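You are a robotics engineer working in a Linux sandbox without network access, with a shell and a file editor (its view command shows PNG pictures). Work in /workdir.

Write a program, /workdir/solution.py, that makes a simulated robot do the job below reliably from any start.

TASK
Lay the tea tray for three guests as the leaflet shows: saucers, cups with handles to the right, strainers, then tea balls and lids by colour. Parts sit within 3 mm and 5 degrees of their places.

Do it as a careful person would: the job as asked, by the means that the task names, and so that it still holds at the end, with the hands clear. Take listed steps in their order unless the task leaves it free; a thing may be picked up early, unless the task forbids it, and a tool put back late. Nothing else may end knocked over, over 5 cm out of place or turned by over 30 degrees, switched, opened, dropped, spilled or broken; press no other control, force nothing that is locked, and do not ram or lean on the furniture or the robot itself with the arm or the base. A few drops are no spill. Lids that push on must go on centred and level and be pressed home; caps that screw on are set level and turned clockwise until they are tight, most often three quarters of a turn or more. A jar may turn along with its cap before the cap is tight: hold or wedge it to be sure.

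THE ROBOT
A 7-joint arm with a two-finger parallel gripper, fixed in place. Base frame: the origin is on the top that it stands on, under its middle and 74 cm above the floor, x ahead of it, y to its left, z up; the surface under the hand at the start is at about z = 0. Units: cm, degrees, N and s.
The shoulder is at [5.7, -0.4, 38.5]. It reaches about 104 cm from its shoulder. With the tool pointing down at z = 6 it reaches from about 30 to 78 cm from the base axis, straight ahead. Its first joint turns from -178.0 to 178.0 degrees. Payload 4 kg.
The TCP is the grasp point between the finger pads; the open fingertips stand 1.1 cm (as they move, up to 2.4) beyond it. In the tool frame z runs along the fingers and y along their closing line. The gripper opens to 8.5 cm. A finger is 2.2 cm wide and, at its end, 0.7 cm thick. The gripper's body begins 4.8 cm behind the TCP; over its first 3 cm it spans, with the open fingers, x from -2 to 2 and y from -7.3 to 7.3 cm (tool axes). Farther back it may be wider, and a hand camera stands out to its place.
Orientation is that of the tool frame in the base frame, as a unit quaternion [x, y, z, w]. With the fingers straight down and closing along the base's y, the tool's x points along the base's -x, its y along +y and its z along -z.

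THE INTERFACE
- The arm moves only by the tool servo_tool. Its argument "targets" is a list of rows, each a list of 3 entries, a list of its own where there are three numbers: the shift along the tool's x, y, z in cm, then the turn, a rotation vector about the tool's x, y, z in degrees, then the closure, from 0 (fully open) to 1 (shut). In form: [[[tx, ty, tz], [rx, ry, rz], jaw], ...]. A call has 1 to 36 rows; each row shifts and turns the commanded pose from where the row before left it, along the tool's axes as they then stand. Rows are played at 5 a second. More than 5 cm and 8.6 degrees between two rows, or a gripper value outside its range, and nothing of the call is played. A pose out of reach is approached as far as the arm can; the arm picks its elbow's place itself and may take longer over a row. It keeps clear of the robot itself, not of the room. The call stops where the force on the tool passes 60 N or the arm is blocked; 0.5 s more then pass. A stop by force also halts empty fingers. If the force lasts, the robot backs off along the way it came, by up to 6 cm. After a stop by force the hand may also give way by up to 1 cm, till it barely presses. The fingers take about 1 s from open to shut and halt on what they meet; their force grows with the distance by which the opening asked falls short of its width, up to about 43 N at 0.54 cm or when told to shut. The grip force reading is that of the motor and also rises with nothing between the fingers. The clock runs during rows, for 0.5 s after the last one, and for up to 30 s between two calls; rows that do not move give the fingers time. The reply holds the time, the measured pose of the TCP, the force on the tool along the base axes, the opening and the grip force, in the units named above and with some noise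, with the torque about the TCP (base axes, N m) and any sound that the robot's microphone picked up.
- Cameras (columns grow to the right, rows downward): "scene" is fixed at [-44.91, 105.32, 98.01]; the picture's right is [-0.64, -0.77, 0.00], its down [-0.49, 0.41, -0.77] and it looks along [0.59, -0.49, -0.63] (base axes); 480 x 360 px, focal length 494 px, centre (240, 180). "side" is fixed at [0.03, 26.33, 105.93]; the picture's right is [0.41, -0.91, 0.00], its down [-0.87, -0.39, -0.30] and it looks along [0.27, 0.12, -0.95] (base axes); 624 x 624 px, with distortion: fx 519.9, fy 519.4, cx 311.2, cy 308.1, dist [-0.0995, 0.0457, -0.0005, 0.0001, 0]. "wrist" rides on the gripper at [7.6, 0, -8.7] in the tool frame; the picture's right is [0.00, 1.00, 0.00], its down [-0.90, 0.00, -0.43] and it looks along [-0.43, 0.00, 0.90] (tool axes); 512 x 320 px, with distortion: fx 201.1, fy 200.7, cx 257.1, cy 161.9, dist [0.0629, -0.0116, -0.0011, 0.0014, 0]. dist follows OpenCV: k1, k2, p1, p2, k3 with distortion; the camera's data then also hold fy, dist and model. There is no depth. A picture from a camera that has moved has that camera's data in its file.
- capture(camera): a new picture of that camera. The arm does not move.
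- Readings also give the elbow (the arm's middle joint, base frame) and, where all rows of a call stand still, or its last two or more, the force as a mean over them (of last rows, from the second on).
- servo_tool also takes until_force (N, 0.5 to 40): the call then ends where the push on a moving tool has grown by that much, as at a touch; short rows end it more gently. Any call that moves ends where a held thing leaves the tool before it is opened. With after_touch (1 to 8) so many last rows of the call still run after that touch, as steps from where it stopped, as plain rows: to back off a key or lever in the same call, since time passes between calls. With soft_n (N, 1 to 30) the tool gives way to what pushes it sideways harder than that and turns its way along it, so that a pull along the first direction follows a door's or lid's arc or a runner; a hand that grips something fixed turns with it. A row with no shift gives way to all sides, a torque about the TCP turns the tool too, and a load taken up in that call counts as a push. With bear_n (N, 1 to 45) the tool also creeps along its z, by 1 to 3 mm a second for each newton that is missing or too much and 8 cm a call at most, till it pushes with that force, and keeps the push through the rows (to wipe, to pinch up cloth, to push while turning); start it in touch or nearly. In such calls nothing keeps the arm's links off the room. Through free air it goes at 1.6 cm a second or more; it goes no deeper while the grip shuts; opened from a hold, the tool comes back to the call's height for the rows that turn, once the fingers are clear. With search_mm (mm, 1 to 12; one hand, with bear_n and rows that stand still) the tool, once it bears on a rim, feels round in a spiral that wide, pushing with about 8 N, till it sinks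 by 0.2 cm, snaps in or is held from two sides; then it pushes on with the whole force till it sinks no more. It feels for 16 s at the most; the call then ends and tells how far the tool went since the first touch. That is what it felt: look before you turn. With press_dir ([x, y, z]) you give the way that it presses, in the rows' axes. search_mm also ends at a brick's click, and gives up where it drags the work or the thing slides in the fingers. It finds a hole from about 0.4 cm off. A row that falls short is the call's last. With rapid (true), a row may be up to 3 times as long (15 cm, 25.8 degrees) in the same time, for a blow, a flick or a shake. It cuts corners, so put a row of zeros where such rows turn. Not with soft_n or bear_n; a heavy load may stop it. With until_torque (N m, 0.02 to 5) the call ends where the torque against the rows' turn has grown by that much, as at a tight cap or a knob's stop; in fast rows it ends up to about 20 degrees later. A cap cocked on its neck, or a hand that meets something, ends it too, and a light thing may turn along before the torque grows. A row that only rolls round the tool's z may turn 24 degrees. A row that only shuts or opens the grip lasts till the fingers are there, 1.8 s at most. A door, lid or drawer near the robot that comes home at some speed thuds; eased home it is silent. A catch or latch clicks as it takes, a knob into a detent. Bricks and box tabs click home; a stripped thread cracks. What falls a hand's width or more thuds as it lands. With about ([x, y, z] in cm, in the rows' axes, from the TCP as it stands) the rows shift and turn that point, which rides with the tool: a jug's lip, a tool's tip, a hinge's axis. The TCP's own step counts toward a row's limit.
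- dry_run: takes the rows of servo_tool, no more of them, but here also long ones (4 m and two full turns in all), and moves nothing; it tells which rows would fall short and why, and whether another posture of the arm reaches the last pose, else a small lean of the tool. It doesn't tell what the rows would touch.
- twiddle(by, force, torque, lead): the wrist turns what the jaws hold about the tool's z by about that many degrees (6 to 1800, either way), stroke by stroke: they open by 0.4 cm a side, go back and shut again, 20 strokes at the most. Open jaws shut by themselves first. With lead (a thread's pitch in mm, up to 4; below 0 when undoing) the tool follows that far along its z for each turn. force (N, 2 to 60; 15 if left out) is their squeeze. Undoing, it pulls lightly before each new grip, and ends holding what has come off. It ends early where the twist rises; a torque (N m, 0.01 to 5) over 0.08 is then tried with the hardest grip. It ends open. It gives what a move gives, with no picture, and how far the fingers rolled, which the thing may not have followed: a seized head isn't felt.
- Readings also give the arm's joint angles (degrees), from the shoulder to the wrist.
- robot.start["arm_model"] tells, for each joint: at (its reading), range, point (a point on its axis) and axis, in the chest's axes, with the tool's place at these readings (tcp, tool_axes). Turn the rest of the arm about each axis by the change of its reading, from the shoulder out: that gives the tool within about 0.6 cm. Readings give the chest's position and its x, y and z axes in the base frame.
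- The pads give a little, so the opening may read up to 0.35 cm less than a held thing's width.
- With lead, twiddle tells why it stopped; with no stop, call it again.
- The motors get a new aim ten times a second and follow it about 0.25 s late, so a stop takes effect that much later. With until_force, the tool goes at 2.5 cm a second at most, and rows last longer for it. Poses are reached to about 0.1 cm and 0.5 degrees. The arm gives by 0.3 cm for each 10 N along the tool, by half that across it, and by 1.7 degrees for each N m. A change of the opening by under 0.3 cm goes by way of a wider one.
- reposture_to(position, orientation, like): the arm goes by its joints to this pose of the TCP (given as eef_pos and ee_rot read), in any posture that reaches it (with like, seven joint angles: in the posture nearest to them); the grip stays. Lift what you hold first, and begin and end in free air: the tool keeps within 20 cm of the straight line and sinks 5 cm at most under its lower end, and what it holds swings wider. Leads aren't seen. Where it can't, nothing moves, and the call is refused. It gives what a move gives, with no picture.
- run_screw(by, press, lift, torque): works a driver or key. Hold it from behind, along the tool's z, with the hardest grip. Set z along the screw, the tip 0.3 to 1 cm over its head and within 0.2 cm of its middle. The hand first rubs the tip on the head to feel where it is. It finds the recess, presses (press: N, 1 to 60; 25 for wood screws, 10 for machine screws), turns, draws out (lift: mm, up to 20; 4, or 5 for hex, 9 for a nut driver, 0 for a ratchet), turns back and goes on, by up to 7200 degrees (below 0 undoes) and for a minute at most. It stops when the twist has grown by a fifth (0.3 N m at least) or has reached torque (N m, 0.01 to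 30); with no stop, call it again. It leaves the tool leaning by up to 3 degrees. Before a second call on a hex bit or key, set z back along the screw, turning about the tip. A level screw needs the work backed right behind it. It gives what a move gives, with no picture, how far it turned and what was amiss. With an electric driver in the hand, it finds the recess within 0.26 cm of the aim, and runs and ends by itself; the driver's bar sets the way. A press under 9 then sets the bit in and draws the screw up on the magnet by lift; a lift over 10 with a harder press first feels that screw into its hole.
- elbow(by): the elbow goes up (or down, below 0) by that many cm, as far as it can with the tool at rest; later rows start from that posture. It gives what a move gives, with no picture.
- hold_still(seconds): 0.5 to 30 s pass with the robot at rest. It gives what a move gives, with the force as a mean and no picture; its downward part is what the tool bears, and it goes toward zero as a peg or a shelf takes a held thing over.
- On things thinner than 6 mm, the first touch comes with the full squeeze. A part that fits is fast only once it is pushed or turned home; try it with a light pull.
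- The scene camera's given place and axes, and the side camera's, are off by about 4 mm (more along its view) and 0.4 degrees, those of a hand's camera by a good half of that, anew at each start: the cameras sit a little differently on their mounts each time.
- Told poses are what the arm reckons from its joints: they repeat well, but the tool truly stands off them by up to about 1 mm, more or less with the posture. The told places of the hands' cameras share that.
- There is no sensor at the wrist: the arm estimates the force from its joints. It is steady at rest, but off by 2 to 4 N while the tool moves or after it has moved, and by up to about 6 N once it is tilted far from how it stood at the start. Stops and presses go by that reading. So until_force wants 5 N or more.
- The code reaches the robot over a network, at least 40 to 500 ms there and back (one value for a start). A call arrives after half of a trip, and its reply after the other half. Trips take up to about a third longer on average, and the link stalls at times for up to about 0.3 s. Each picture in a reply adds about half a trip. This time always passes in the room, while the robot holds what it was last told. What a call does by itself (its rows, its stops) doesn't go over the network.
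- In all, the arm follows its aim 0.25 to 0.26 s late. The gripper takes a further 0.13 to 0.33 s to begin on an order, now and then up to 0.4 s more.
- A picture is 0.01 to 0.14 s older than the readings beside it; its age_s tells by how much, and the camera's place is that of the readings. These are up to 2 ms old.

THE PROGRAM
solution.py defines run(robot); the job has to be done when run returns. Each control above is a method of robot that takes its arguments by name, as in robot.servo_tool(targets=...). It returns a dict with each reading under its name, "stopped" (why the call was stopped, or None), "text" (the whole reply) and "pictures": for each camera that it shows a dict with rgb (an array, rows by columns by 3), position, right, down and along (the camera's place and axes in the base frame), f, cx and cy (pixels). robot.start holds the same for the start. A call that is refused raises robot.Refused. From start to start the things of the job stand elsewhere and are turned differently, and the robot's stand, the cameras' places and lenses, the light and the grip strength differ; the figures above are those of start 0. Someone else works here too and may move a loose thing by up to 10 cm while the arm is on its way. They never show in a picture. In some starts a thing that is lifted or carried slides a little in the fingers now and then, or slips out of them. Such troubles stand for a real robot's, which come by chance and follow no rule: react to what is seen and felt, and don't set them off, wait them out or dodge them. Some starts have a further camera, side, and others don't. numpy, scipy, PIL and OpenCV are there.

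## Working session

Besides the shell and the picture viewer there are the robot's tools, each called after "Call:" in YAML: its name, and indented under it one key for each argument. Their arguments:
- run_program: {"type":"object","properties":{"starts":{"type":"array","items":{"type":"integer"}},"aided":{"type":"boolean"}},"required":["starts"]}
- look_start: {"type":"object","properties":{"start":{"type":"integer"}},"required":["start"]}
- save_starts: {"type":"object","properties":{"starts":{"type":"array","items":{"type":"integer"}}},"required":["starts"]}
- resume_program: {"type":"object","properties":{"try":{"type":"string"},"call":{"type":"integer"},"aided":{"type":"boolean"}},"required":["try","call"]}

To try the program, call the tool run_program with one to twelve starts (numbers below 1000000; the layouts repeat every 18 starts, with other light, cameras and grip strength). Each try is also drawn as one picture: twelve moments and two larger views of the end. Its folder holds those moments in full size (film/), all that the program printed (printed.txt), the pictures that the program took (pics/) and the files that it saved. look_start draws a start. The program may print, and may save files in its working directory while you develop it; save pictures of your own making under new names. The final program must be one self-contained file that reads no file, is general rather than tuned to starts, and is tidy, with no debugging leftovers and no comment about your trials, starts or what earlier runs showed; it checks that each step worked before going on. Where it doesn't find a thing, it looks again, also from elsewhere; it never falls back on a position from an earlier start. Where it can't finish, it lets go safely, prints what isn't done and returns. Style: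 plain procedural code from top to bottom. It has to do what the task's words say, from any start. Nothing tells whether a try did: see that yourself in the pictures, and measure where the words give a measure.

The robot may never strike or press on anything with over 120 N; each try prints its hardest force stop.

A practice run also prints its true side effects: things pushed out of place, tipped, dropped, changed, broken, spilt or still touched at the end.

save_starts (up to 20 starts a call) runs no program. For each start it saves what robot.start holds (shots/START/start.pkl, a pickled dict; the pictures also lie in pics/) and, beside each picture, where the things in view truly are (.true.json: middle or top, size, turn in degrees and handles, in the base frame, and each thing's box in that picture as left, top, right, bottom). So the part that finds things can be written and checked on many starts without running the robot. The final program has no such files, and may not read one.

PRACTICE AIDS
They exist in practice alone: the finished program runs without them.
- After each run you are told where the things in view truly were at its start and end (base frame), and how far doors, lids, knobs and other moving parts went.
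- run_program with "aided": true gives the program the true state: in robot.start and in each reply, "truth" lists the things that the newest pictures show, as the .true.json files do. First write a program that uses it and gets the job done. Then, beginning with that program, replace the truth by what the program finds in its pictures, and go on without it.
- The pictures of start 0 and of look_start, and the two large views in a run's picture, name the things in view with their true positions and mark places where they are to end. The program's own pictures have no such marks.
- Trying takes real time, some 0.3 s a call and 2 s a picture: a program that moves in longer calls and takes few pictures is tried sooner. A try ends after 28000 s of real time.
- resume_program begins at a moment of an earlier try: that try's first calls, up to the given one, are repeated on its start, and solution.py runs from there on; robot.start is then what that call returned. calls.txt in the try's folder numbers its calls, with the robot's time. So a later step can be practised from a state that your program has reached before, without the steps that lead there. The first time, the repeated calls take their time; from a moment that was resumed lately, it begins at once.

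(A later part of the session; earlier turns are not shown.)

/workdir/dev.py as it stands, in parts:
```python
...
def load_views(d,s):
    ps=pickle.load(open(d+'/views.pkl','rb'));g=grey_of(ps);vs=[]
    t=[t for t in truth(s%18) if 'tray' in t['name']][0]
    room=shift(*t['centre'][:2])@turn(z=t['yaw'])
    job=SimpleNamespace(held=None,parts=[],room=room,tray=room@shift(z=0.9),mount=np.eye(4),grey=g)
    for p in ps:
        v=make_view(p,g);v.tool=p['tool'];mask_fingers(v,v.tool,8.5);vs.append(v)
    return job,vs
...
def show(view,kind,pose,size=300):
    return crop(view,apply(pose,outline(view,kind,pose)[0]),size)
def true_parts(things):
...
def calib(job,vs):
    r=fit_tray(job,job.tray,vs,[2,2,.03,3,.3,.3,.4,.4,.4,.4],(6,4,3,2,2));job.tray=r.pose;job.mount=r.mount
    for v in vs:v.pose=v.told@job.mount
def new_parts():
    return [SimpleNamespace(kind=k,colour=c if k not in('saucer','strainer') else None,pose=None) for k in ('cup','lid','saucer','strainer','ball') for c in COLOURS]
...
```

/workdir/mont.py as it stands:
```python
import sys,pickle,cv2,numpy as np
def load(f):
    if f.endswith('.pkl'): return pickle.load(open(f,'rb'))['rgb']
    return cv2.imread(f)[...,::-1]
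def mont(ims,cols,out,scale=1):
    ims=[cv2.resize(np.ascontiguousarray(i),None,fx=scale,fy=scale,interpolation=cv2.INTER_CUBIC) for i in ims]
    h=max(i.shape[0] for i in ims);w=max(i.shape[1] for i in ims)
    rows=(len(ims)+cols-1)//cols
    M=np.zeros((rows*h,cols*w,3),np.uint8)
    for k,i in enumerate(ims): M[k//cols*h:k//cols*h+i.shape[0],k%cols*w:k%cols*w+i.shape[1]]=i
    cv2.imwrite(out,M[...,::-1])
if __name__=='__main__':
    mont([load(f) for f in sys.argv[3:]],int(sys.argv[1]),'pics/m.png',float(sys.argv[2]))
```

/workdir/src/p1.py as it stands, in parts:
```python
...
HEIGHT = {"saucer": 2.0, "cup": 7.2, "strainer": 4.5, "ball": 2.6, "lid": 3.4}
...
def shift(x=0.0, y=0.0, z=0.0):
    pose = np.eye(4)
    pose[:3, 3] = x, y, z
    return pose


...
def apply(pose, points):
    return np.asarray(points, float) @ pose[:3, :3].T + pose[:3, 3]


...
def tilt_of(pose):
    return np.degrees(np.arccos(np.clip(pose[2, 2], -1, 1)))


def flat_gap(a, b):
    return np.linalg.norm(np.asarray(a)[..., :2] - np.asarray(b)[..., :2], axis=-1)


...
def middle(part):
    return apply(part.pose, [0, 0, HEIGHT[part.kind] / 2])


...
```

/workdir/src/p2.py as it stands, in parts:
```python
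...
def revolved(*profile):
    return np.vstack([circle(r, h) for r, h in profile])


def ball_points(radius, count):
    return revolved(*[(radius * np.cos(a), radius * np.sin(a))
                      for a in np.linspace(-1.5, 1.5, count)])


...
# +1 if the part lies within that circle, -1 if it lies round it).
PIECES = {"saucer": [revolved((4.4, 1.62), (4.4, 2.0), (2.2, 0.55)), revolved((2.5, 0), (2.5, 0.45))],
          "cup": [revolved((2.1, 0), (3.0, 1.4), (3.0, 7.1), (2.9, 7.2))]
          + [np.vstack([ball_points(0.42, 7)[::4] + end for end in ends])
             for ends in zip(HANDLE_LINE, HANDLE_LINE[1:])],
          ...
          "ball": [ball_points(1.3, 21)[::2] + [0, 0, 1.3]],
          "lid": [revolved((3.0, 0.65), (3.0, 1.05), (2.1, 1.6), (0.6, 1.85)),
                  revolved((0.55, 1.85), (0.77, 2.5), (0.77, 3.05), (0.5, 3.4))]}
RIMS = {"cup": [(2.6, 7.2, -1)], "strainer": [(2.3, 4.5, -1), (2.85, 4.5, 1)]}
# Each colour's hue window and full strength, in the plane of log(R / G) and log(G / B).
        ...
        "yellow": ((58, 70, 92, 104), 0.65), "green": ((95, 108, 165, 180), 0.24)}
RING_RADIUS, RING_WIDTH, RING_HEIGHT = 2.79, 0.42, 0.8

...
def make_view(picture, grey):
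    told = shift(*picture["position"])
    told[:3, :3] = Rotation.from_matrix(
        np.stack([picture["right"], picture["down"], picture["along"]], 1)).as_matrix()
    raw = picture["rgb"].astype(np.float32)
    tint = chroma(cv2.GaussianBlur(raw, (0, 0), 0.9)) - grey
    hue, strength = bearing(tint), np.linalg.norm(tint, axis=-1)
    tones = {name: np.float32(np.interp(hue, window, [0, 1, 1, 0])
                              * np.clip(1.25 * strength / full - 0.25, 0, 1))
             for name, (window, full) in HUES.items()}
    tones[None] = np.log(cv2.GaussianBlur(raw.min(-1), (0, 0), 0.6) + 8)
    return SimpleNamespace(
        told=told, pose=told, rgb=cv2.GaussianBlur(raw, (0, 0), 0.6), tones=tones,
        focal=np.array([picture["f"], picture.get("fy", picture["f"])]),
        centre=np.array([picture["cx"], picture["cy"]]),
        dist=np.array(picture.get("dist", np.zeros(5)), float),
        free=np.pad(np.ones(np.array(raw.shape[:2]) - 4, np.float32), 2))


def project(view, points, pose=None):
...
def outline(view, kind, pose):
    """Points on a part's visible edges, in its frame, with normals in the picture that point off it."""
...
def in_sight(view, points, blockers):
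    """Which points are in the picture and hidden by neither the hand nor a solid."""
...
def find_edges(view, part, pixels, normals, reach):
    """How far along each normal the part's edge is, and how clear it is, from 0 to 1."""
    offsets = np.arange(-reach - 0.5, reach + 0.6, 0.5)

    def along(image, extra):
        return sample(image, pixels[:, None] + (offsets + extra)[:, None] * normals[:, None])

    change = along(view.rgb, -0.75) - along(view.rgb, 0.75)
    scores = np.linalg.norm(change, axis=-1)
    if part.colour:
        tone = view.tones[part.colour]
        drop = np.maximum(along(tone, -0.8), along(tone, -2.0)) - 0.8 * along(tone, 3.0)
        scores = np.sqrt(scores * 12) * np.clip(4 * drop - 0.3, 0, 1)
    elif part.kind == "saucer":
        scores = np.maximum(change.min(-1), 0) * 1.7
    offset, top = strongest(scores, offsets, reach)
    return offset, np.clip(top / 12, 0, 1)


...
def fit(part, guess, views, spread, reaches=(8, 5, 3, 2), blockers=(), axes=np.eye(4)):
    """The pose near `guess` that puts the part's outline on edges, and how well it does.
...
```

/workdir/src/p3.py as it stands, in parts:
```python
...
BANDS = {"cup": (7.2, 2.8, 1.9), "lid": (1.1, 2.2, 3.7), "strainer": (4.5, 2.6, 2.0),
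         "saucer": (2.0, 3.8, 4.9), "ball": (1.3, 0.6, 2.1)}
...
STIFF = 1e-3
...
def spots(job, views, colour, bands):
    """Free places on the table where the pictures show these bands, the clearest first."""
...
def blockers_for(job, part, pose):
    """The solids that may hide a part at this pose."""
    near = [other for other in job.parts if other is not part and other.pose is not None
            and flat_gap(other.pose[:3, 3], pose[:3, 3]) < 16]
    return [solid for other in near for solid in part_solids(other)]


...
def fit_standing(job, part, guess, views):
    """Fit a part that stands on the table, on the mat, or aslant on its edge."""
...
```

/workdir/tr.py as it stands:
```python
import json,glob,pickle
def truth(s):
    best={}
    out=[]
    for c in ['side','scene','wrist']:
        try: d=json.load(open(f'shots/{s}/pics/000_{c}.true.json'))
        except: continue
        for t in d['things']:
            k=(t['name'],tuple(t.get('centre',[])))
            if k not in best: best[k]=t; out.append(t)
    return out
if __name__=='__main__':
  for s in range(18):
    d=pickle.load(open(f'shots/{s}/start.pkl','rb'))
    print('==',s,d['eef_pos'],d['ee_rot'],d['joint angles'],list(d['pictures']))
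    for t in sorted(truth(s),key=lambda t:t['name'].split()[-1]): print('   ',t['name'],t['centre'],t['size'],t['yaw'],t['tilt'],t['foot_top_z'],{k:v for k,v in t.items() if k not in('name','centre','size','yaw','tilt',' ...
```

View /workdir/pics/m.png

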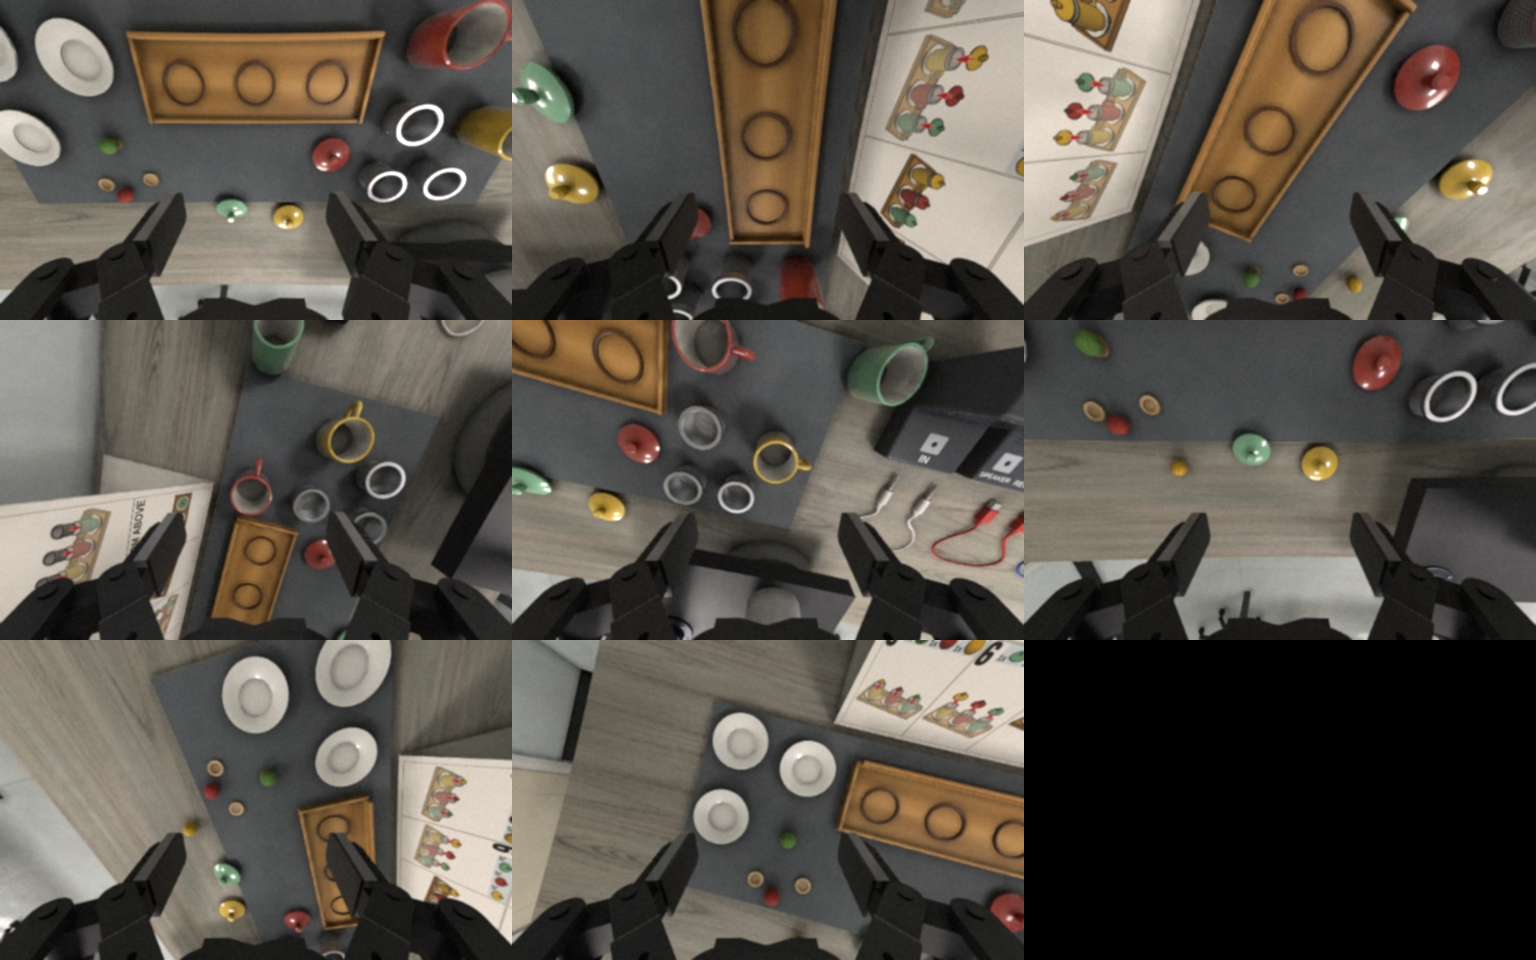

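```bash
cd /workdir; python3 - <<'E'
s=open('src/p2.py').read()
s=s.replace('revolved((4.4, 1.62), (4.4, 2.0), (2.2, 0.55))','revolved((4.4, 1.92), (4.4, 2.0), (2.2, 0.55))')
s=s.replace('revolved((3.0, 0.65), (3.0, 1.05), (2.1, 1.6)','revolved((2.9, 0.85), (2.95, 1.05), (2.1, 1.6)')
open('src/p2.py','w').write(s)
E
cat > t7.py <<'E'
exec(open('dev.py').read())
ims=[]
for s,k,c in ((20,'cup','red'),(23,'cup','red'),(25,'lid','green'),(30,'lid','red')):
    job,vs=load_views(f'runs/008_start{s}',s);calib(job,vs);job.room=shift(z=-.9)@job.tray
    job.parts=true_parts(truth(s%18));p=[p for p in job.parts if p.kind==k and p.colour==c][0]
    r=fit_standing(job,p,p.pose,vs);print(s,r.score,r.seen,r.pose[:3,3]-p.pose[:3,3],tilt_of(r.pose))
    bl=blockers_for(job,p,r.pose)
    for v in vs:
        q=fit(p,r.pose,[v],[STIFF]*6,(2,),bl)
        if q.seen: print('    ',round(q.score,2),round(q.seen,2));ims.append(show(v,k,r.pose,220))
mont(ims,7,'pics/m.png')
E
python3 t7.py
```

```text
20 0.49204093664896326 1.9573400626306425 [-0.23  0.06  0.  ] 0.0
     0.29 0.34
     0.38 0.27
     0.63 1.0
     0.5 0.35
23 0.584538096291531 3.0081850507055172 [-0.16 -0.13  0.  ] 1.4787793334710982e-06
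     0.53 0.87
     0.6 0.46
     0.61 1.0
     0.61 0.67
25 0.8056832441236769 4.604133961276818 [0.67 0.08 0.12] 15.036399933629625
     0.78 1.0
     0.77 0.91
     0.73 0.69
     0.94 1.0
     0.8 1.0
30 0.8002548655021772 6.3742988271290155 [-0.06  0.12  0.  ] 8.537736462515939e-07
     0.73 0.86
     0.86 0.51
     0.76 1.0
     0.74 1.0
     0.75 1.0
     0.96 1.0
     0.89 1.0
```

View /workdir/pics/m.png

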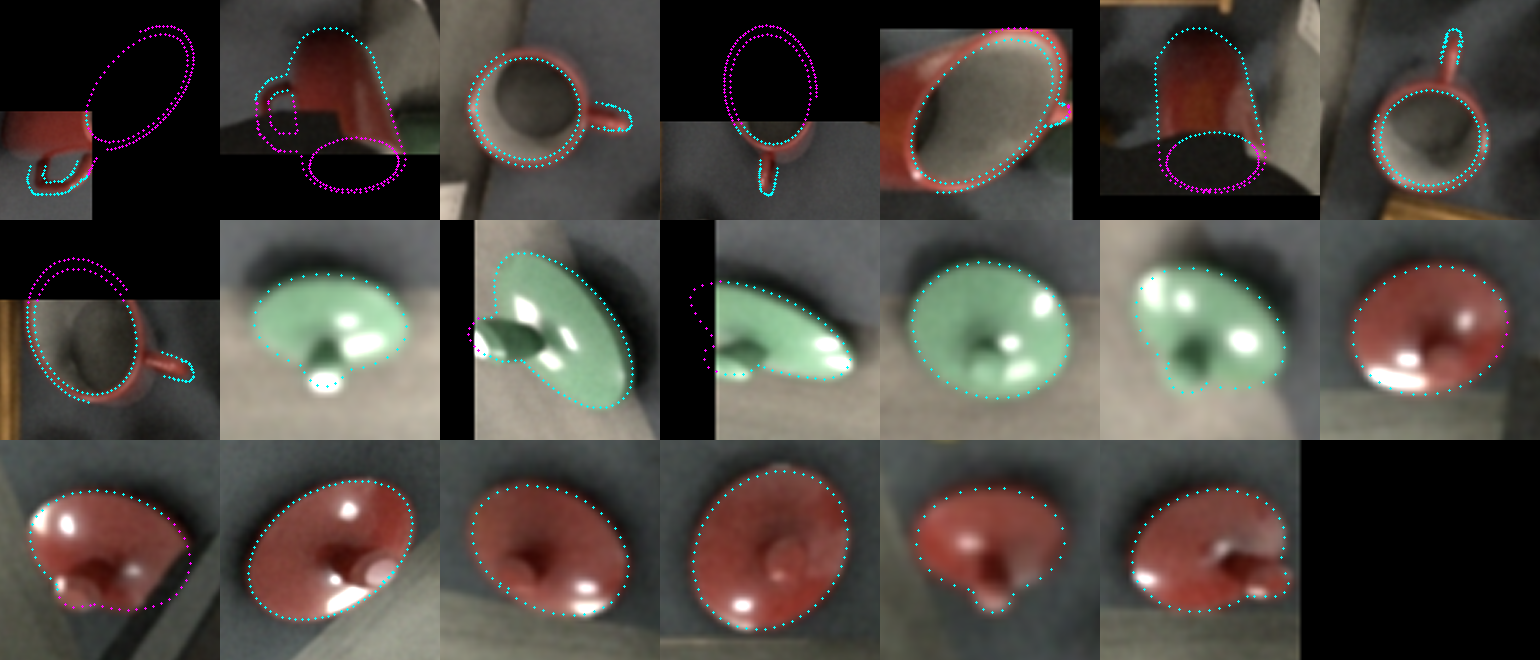

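```bash
cd /workdir; sed -i 's/np.clip(4 \* drop - 0.3, 0, 1)/np.clip(7 * drop - 0.3, 0, 1)/' src/p2.py; cat > t8.py <<'E'
exec(open('dev.py').read())
import collections
TS=collections.defaultdict(list);FS=collections.defaultdict(list)
for d in sys.argv[1:]:
    s=int(d.split('start')[1])
    job,vs=load_views(d,s);calib(job,vs);job.room=shift(z=-.9)@job.tray
    T=true_parts(truth(s%18));job.parts=new_parts()
    for p in job.parts:
        places=spots(job,vs,p.colour,BANDS[p.kind])[:5];best=None
        for i,pl in enumerate(places):
            r=fit_standing(job,p,shift(*pl),vs)
            ok=any(q.kind==p.kind and q.colour==p.colour and flat_gap(middle(q),apply(r.pose,[0,0,HEIGHT[p.kind]/2]))<1.2 and q.tilt<45 for q in T)
            if r.seen>.5:(TS if ok else FS)[p.kind].append((round(float(r.score),2),round(float(r.seen),1),s,p.colour,i))
            if ok and best is None: best=r
        if best: p.pose=best.pose
        else: print('no cand',s,p.kind,p.colour)
for k in TS: print(k,'TRUE',sorted(set(TS[k]))[:4],'\n     FALSE',sorted(FS[k])[::-1][:4])
E
python3 t8.py runs/008_start{19,20,23} runs/007_start0 > /tmp/a & python3 t8.py runs/008_start{25,27,30} runs/007_start2 > /tmp/b; wait; cat /tmp/a /tmp/b
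```

```text
no cand 20 cup green
cup TRUE [(0.5, 2.0, 20, 'red', 0), (0.62, 3.0, 23, 'red', 0), (0.63, 2.4, 0, 'red', 0), (0.66, 2.8, 19, 'red', 0)] 
     FALSE [(0.45, 0.5, 20, 'green', 0), (0.35, 1.5, 19, 'green', 2), (0.34, 0.8, 20, 'green', 2), (0.33, 2.3, 19, 'yellow', 1)]
lid TRUE [(0.65, 6.2, 0, 'yellow', 0), (0.74, 4.6, 19, 'red', 0), (0.74, 5.5, 20, 'red', 0), (0.75, 6.2, 23, 'yellow', 0)] 
     FALSE [(0.58, 1.0, 20, 'green', 2), (0.55, 1.0, 20, 'green', 3), (0.54, 1.0, 20, 'green', 1), (0.27, 3.7, 20, 'yellow', 3)]
saucer TRUE [(0.82, 2.1, 19, None, 0), (0.82, 2.1, 19, None, 1), (0.82, 2.1, 19, None, 2), (0.82, 3.0, 0, None, 0)] 
     FALSE [(0.37, 4.8, 19, None, 3), (0.37, 4.8, 19, None, 2), (0.37, 4.8, 19, None, 1), (0.37, 3.7, 23, None, 4)]
strainer TRUE [(0.81, 3.0, 0, None, 0), (0.81, 3.0, 0, None, 1), (0.82, 3.9, 23, None, 1), (0.82, 3.9, 23, None, 2)] 
     FALSE [(0.41, 1.3, 23, None, 2), (0.41, 1.3, 23, None, 1), (0.41, 1.3, 23, None, 0), (0.4, 3.2, 23, None, 4)]
ball TRUE [(0.75, 2.4, 19, 'yellow', 0), (0.79, 4.5, 0, 'green', 0), (0.83, 4.0, 23, 'green', 0), (0.85, 3.2, 23, 'yellow', 0)] 
     FALSE [(0.6, 1.0, 20, 'green', 1), (0.48, 1.0, 20, 'green', 3), (0.39, 1.0, 20, 'green', 4), (0.34, 4.1, 20, 'yellow', 1)]
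no cand 2 cup green
cup TRUE [(0.49, 2.0, 2, 'red', 0), (0.64, 2.7, 27, 'red', 0), (0.64, 2.9, 25, 'red', 0), (0.64, 3.0, 30, 'red', 0)] 
     FALSE [(0.43, 1.0, 27, 'green', 4), (0.42, 0.8, 25, 'green', 4), (0.41, 1.2, 27, 'green', 2), (0.4, 0.6, 2, 'green', 1)]
lid TRUE [(0.73, 7.1, 2, 'red', 0), (0.75, 7.1, 2, 'yellow', 0), (0.77, 4.7, 27, 'green', 0), (0.78, 6.2, 25, 'red', 0)] 
     FALSE [(0.62, 1.0, 2, 'green', 2), (0.6, 1.0, 2, 'green', 1), (0.27, 4.3, 27, 'yellow', 3), (0.27, 4.0, 30, 'yellow', 3)]
saucer TRUE [(0.74, 1.3, 27, None, 0), (0.74, 1.3, 27, None, 1), (0.74, 1.3, 27, None, 2), (0.84, 3.0, 27, None, 0)] 
     FALSE [(0.44, 0.8, 2, None, 3), (0.44, 0.8, 2, None, 2), (0.44, 0.8, 2, None, 1), (0.39, 4.5, 2, None, 4)]
strainer TRUE [(0.86, 3.8, 25, None, 1), (0.86, 3.8, 25, None, 2), (0.86, 3.8, 25, None, 3), (0.86, 4.0, 2, None, 0)] 
     FALSE [(0.45, 4.2, 2, None, 4), (0.45, 4.2, 2, None, 3), (0.44, 1.4, 30, None, 4), (0.44, 1.4, 30, None, 3)]
ball TRUE [(0.7, 3.3, 25, 'yellow', 1), (0.8, 5.0, 30, 'green', 0), (0.84, 5.0, 25, 'green', 0), (0.87, 4.7, 30, 'yellow', 0)] 
     FALSE [(0.63, 1.2, 2, 'green', 1), (0.5, 1.0, 2, 'green', 2), (0.4, 1.0, 2, 'green', 3), (0.33, 0.7, 30, 'green', 2)]
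```

```bash
cd /workdir; cat > t9.py <<'E'
exec(open('dev.py').read())
import collections
R=collections.defaultdict(list)
for d in glob.glob('runs/008*')+glob.glob('runs/007*'):
    s=int(d.split('start')[1])
    job,vs=load_views(d,s);calib(job,vs)
    job.parts=true_parts(truth(s%18))
    for p in job.parts:
        if p.kind!='cup' or p.tilt>2: continue
        r=fit_standing(job,p,p.pose,vs);bl=blockers_for(job,p,r.pose)
        for v in vs:
            pts,n=outline(v,'cup',r.pose);w=apply(r.pose,pts);k=in_sight(v,w,bl)
            if k.mean()<.5: continue
            pts,n,w=pts[k],n[k],w[k];o,wt=find_edges(v,p,project(v,w),n,3)
            rad=np.hypot(pts[:,0],pts[:,1]);sc=np.linalg.norm(w-v.pose[:3,3],axis=1)/200
            for name,m in (('inner',(rad<2.7)&(pts[:,2]>7)),('outer',(rad>2.7)&(rad<3.1)&(pts[:,2]>6.7)),('side',(rad<3.1)&(pts[:,2]<6.7)),('hside',(rad>3.4)&(abs(pts[:,1])>.3)),('hplane',(rad>3.4)&(abs(pts[:,1])<=.3))):
                R[p.colour,name]+=list(zip(o[m],wt[m],(o*sc)[m]))
for k in sorted(R):
    a=np.array(R[k])
    if len(a):print(k,len(a),'off px',np.percentile(a[a[:,1]>.4,0],[25,50,75]),'cm',np.median(a[a[:,1]>.4,2]).round(2),'w',np.percentile(a[:,1],[25,50,75]))
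E
python3 t9.py
```

```text
('green', 'hplane') 73 off px [-1.01 -0.4   0.3 ] cm -0.06 w [0.92 1.   1.  ]
('green', 'hside') 200 off px [-1.55 -0.61 -0.1 ] cm -0.09 w [1. 1. 1.]
('green', 'inner') 450 off px [-0.83 -0.45  0.02] cm -0.06 w [1. 1. 1.]
('green', 'outer') 317 off px [0.   0.19 0.44] cm 0.03 w [1. 1. 1.]
('red', 'hplane') 116 off px [-2.74 -2.17 -1.26] cm -0.34 w [1. 1. 1.]
('red', 'hside') 423 off px [-1.75 -0.52  0.13] cm -0.08 w [1. 1. 1.]
('red', 'inner') 1017 off px [-1.5  -0.26  0.17] cm -0.04 w [1. 1. 1.]
('red', 'outer') 582 off px [0.05 0.46 0.87] cm 0.07 w [1. 1. 1.]
('yellow', 'hplane') 120 off px [-1.15 -0.79 -0.41] cm -0.12 w [1. 1. 1.]
('yellow', 'hside') 358 off px [-0.8  -0.36 -0.01] cm -0.06 w [1. 1. 1.]
('yellow', 'inner') 840 off px [-0.43 -0.18  0.05] cm -0.03 w [1. 1. 1.]
('yellow', 'outer') 434 off px [0.34 0.48 0.62] cm 0.07 w [1. 1. 1.]
```

```bash
cd /workdir; python3 - <<'E'
s=open('src/p2.py').read()
s=s.replace('(3.0, 7.1), (2.9, 7.2))','(3.0, 7.2))').replace('ball_points(0.42, 7)','ball_points(0.38, 7)').replace('[(2.6, 7.2, -1)]','[(2.64, 7.2, -1)]')
s=s.replace('''        scores = np.sqrt(scores * 12) * np.clip(7 * drop - 0.3, 0, 1)
''','''        paint = np.maximum((change * view.balance) @ PAINT[part.colour], 0)
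        scores = scores ** ALPHA * (3 * paint) ** (1 - ALPHA) * np.clip(7 * drop - 0.3, 0, 1)
''')
s=s.replace('RING_RADIUS, RING_WIDTH','''PAINT = {"red": (1, -0.6, -0.4), "yellow": (0.3, 0.5, -0.8), "green": (-1.2, 1.8, -0.6)}
ALPHA = 0.5
RING_RADIUS, RING_WIDTH''',1)
s=s.replace('tones=tones,','tones=tones,\n        balance=np.exp([-grey[0], 0, grey[1]]),')
open('src/p2.py','w').write(s)
E
cat > t9.py <<'E'
exec(open('dev.py').read())
import collections
D=[]
for d in glob.glob('runs/008*')+glob.glob('runs/007*'):
    s=int(d.split('start')[1])
    job,vs=load_views(d,s);calib(job,vs)
    job.parts=true_parts(truth(s%18))
    off=np.mean([fit_standing(job,p,p.pose,vs).pose[:3,3]-p.pose[:3,3] for p in job.parts if p.kind in('strainer','saucer')],0)
    for p in job.parts:p.pose=shift(*off[:2])@p.pose
    D.append((job,vs))
for ALPHA in (1,.7,.5,.3,0):
  R=collections.defaultdict(list)
  for job,vs in D:
    for p in job.parts:
        if not p.colour or p.tilt>2: continue
        r=fit(p,p.pose,vs,[1,1,1,12,12,8 if p.kind=='cup' else STIFF] if p.kind!='ball' else [1,1,1]+[STIFF]*3,(5,3,2,2),blockers_for(job,p,p.pose))
        h=[0,0,BANDS[p.kind][0]];e=apply(r.pose,h)-apply(p.pose,h)
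        R[p.kind,p.colour].append([np.hypot(*e[:2]),e[2],tilt_of(r.pose),r.score])
  print(ALPHA,' '.join(f'{k[0][0]}{k[1][0]}{np.mean(R[k],0)}' for k in sorted(R)))
E
python3 t9.py
```

```text
1 bg[0.06 0.15 0.   0.84] br[0.07 0.15 0.   0.9 ] by[0.06 0.13 0.   0.84] cg[0.08 0.16 2.1  0.84] cr[0.09 0.28 1.99 0.72] cy[0.14 0.03 1.39 0.91] lg[0.08 0.17 1.7  0.88] lr[0.08 0.16 1.02 0.85] ly[0.1  0.15 1.65 0.87]
0.7 bg[0.06 0.15 0.   0.88] br[0.06 0.15 0.   0.92] by[0.06 0.12 0.   0.86] cg[0.08 0.22 1.83 0.91] cr[0.09 0.28 1.62 0.8 ] cy[ 0.15 -0.    1.35  0.9 ] lg[0.09 0.18 1.97 0.87] lr[0.08 0.16 1.28 0.85] ly[0.1  0.15 1.84 0.87]
0.5 bg[0.06 0.15 0.   0.9 ] br[0.06 0.16 0.   0.93] by[0.07 0.13 0.   0.87] cg[0.07 0.21 1.92 0.92] cr[0.08 0.27 1.36 0.81] cy[ 0.16 -0.02  1.34  0.89] lg[0.09 0.18 2.22 0.86] lr[0.08 0.15 1.59 0.85] ly[0.1  0.14 1.99 0.86]
0.3 bg[0.06 0.16 0.   0.91] br[0.06 0.16 0.   0.93] by[0.07 0.13 0.   0.87] cg[0.06 0.19 1.98 0.92] cr[0.08 0.27 1.15 0.81] cy[ 0.17 -0.02  1.4   0.88] lg[0.09 0.18 2.48 0.85] lr[0.09 0.14 2.04 0.84] ly[0.1  0.13 2.23 0.85]
0 bg[0.07 0.16 0.   0.91] br[0.06 0.17 0.   0.92] by[0.08 0.12 0.   0.86] cg[0.07 0.13 1.85 0.89] cr[0.08 0.28 1.03 0.79] cy[ 0.2  -0.04  1.76  0.83] lg[0.1  0.18 3.09 0.81] lr[0.1  0.12 2.95 0.82] ly[0.1  0.11 2.75 0.82]
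```

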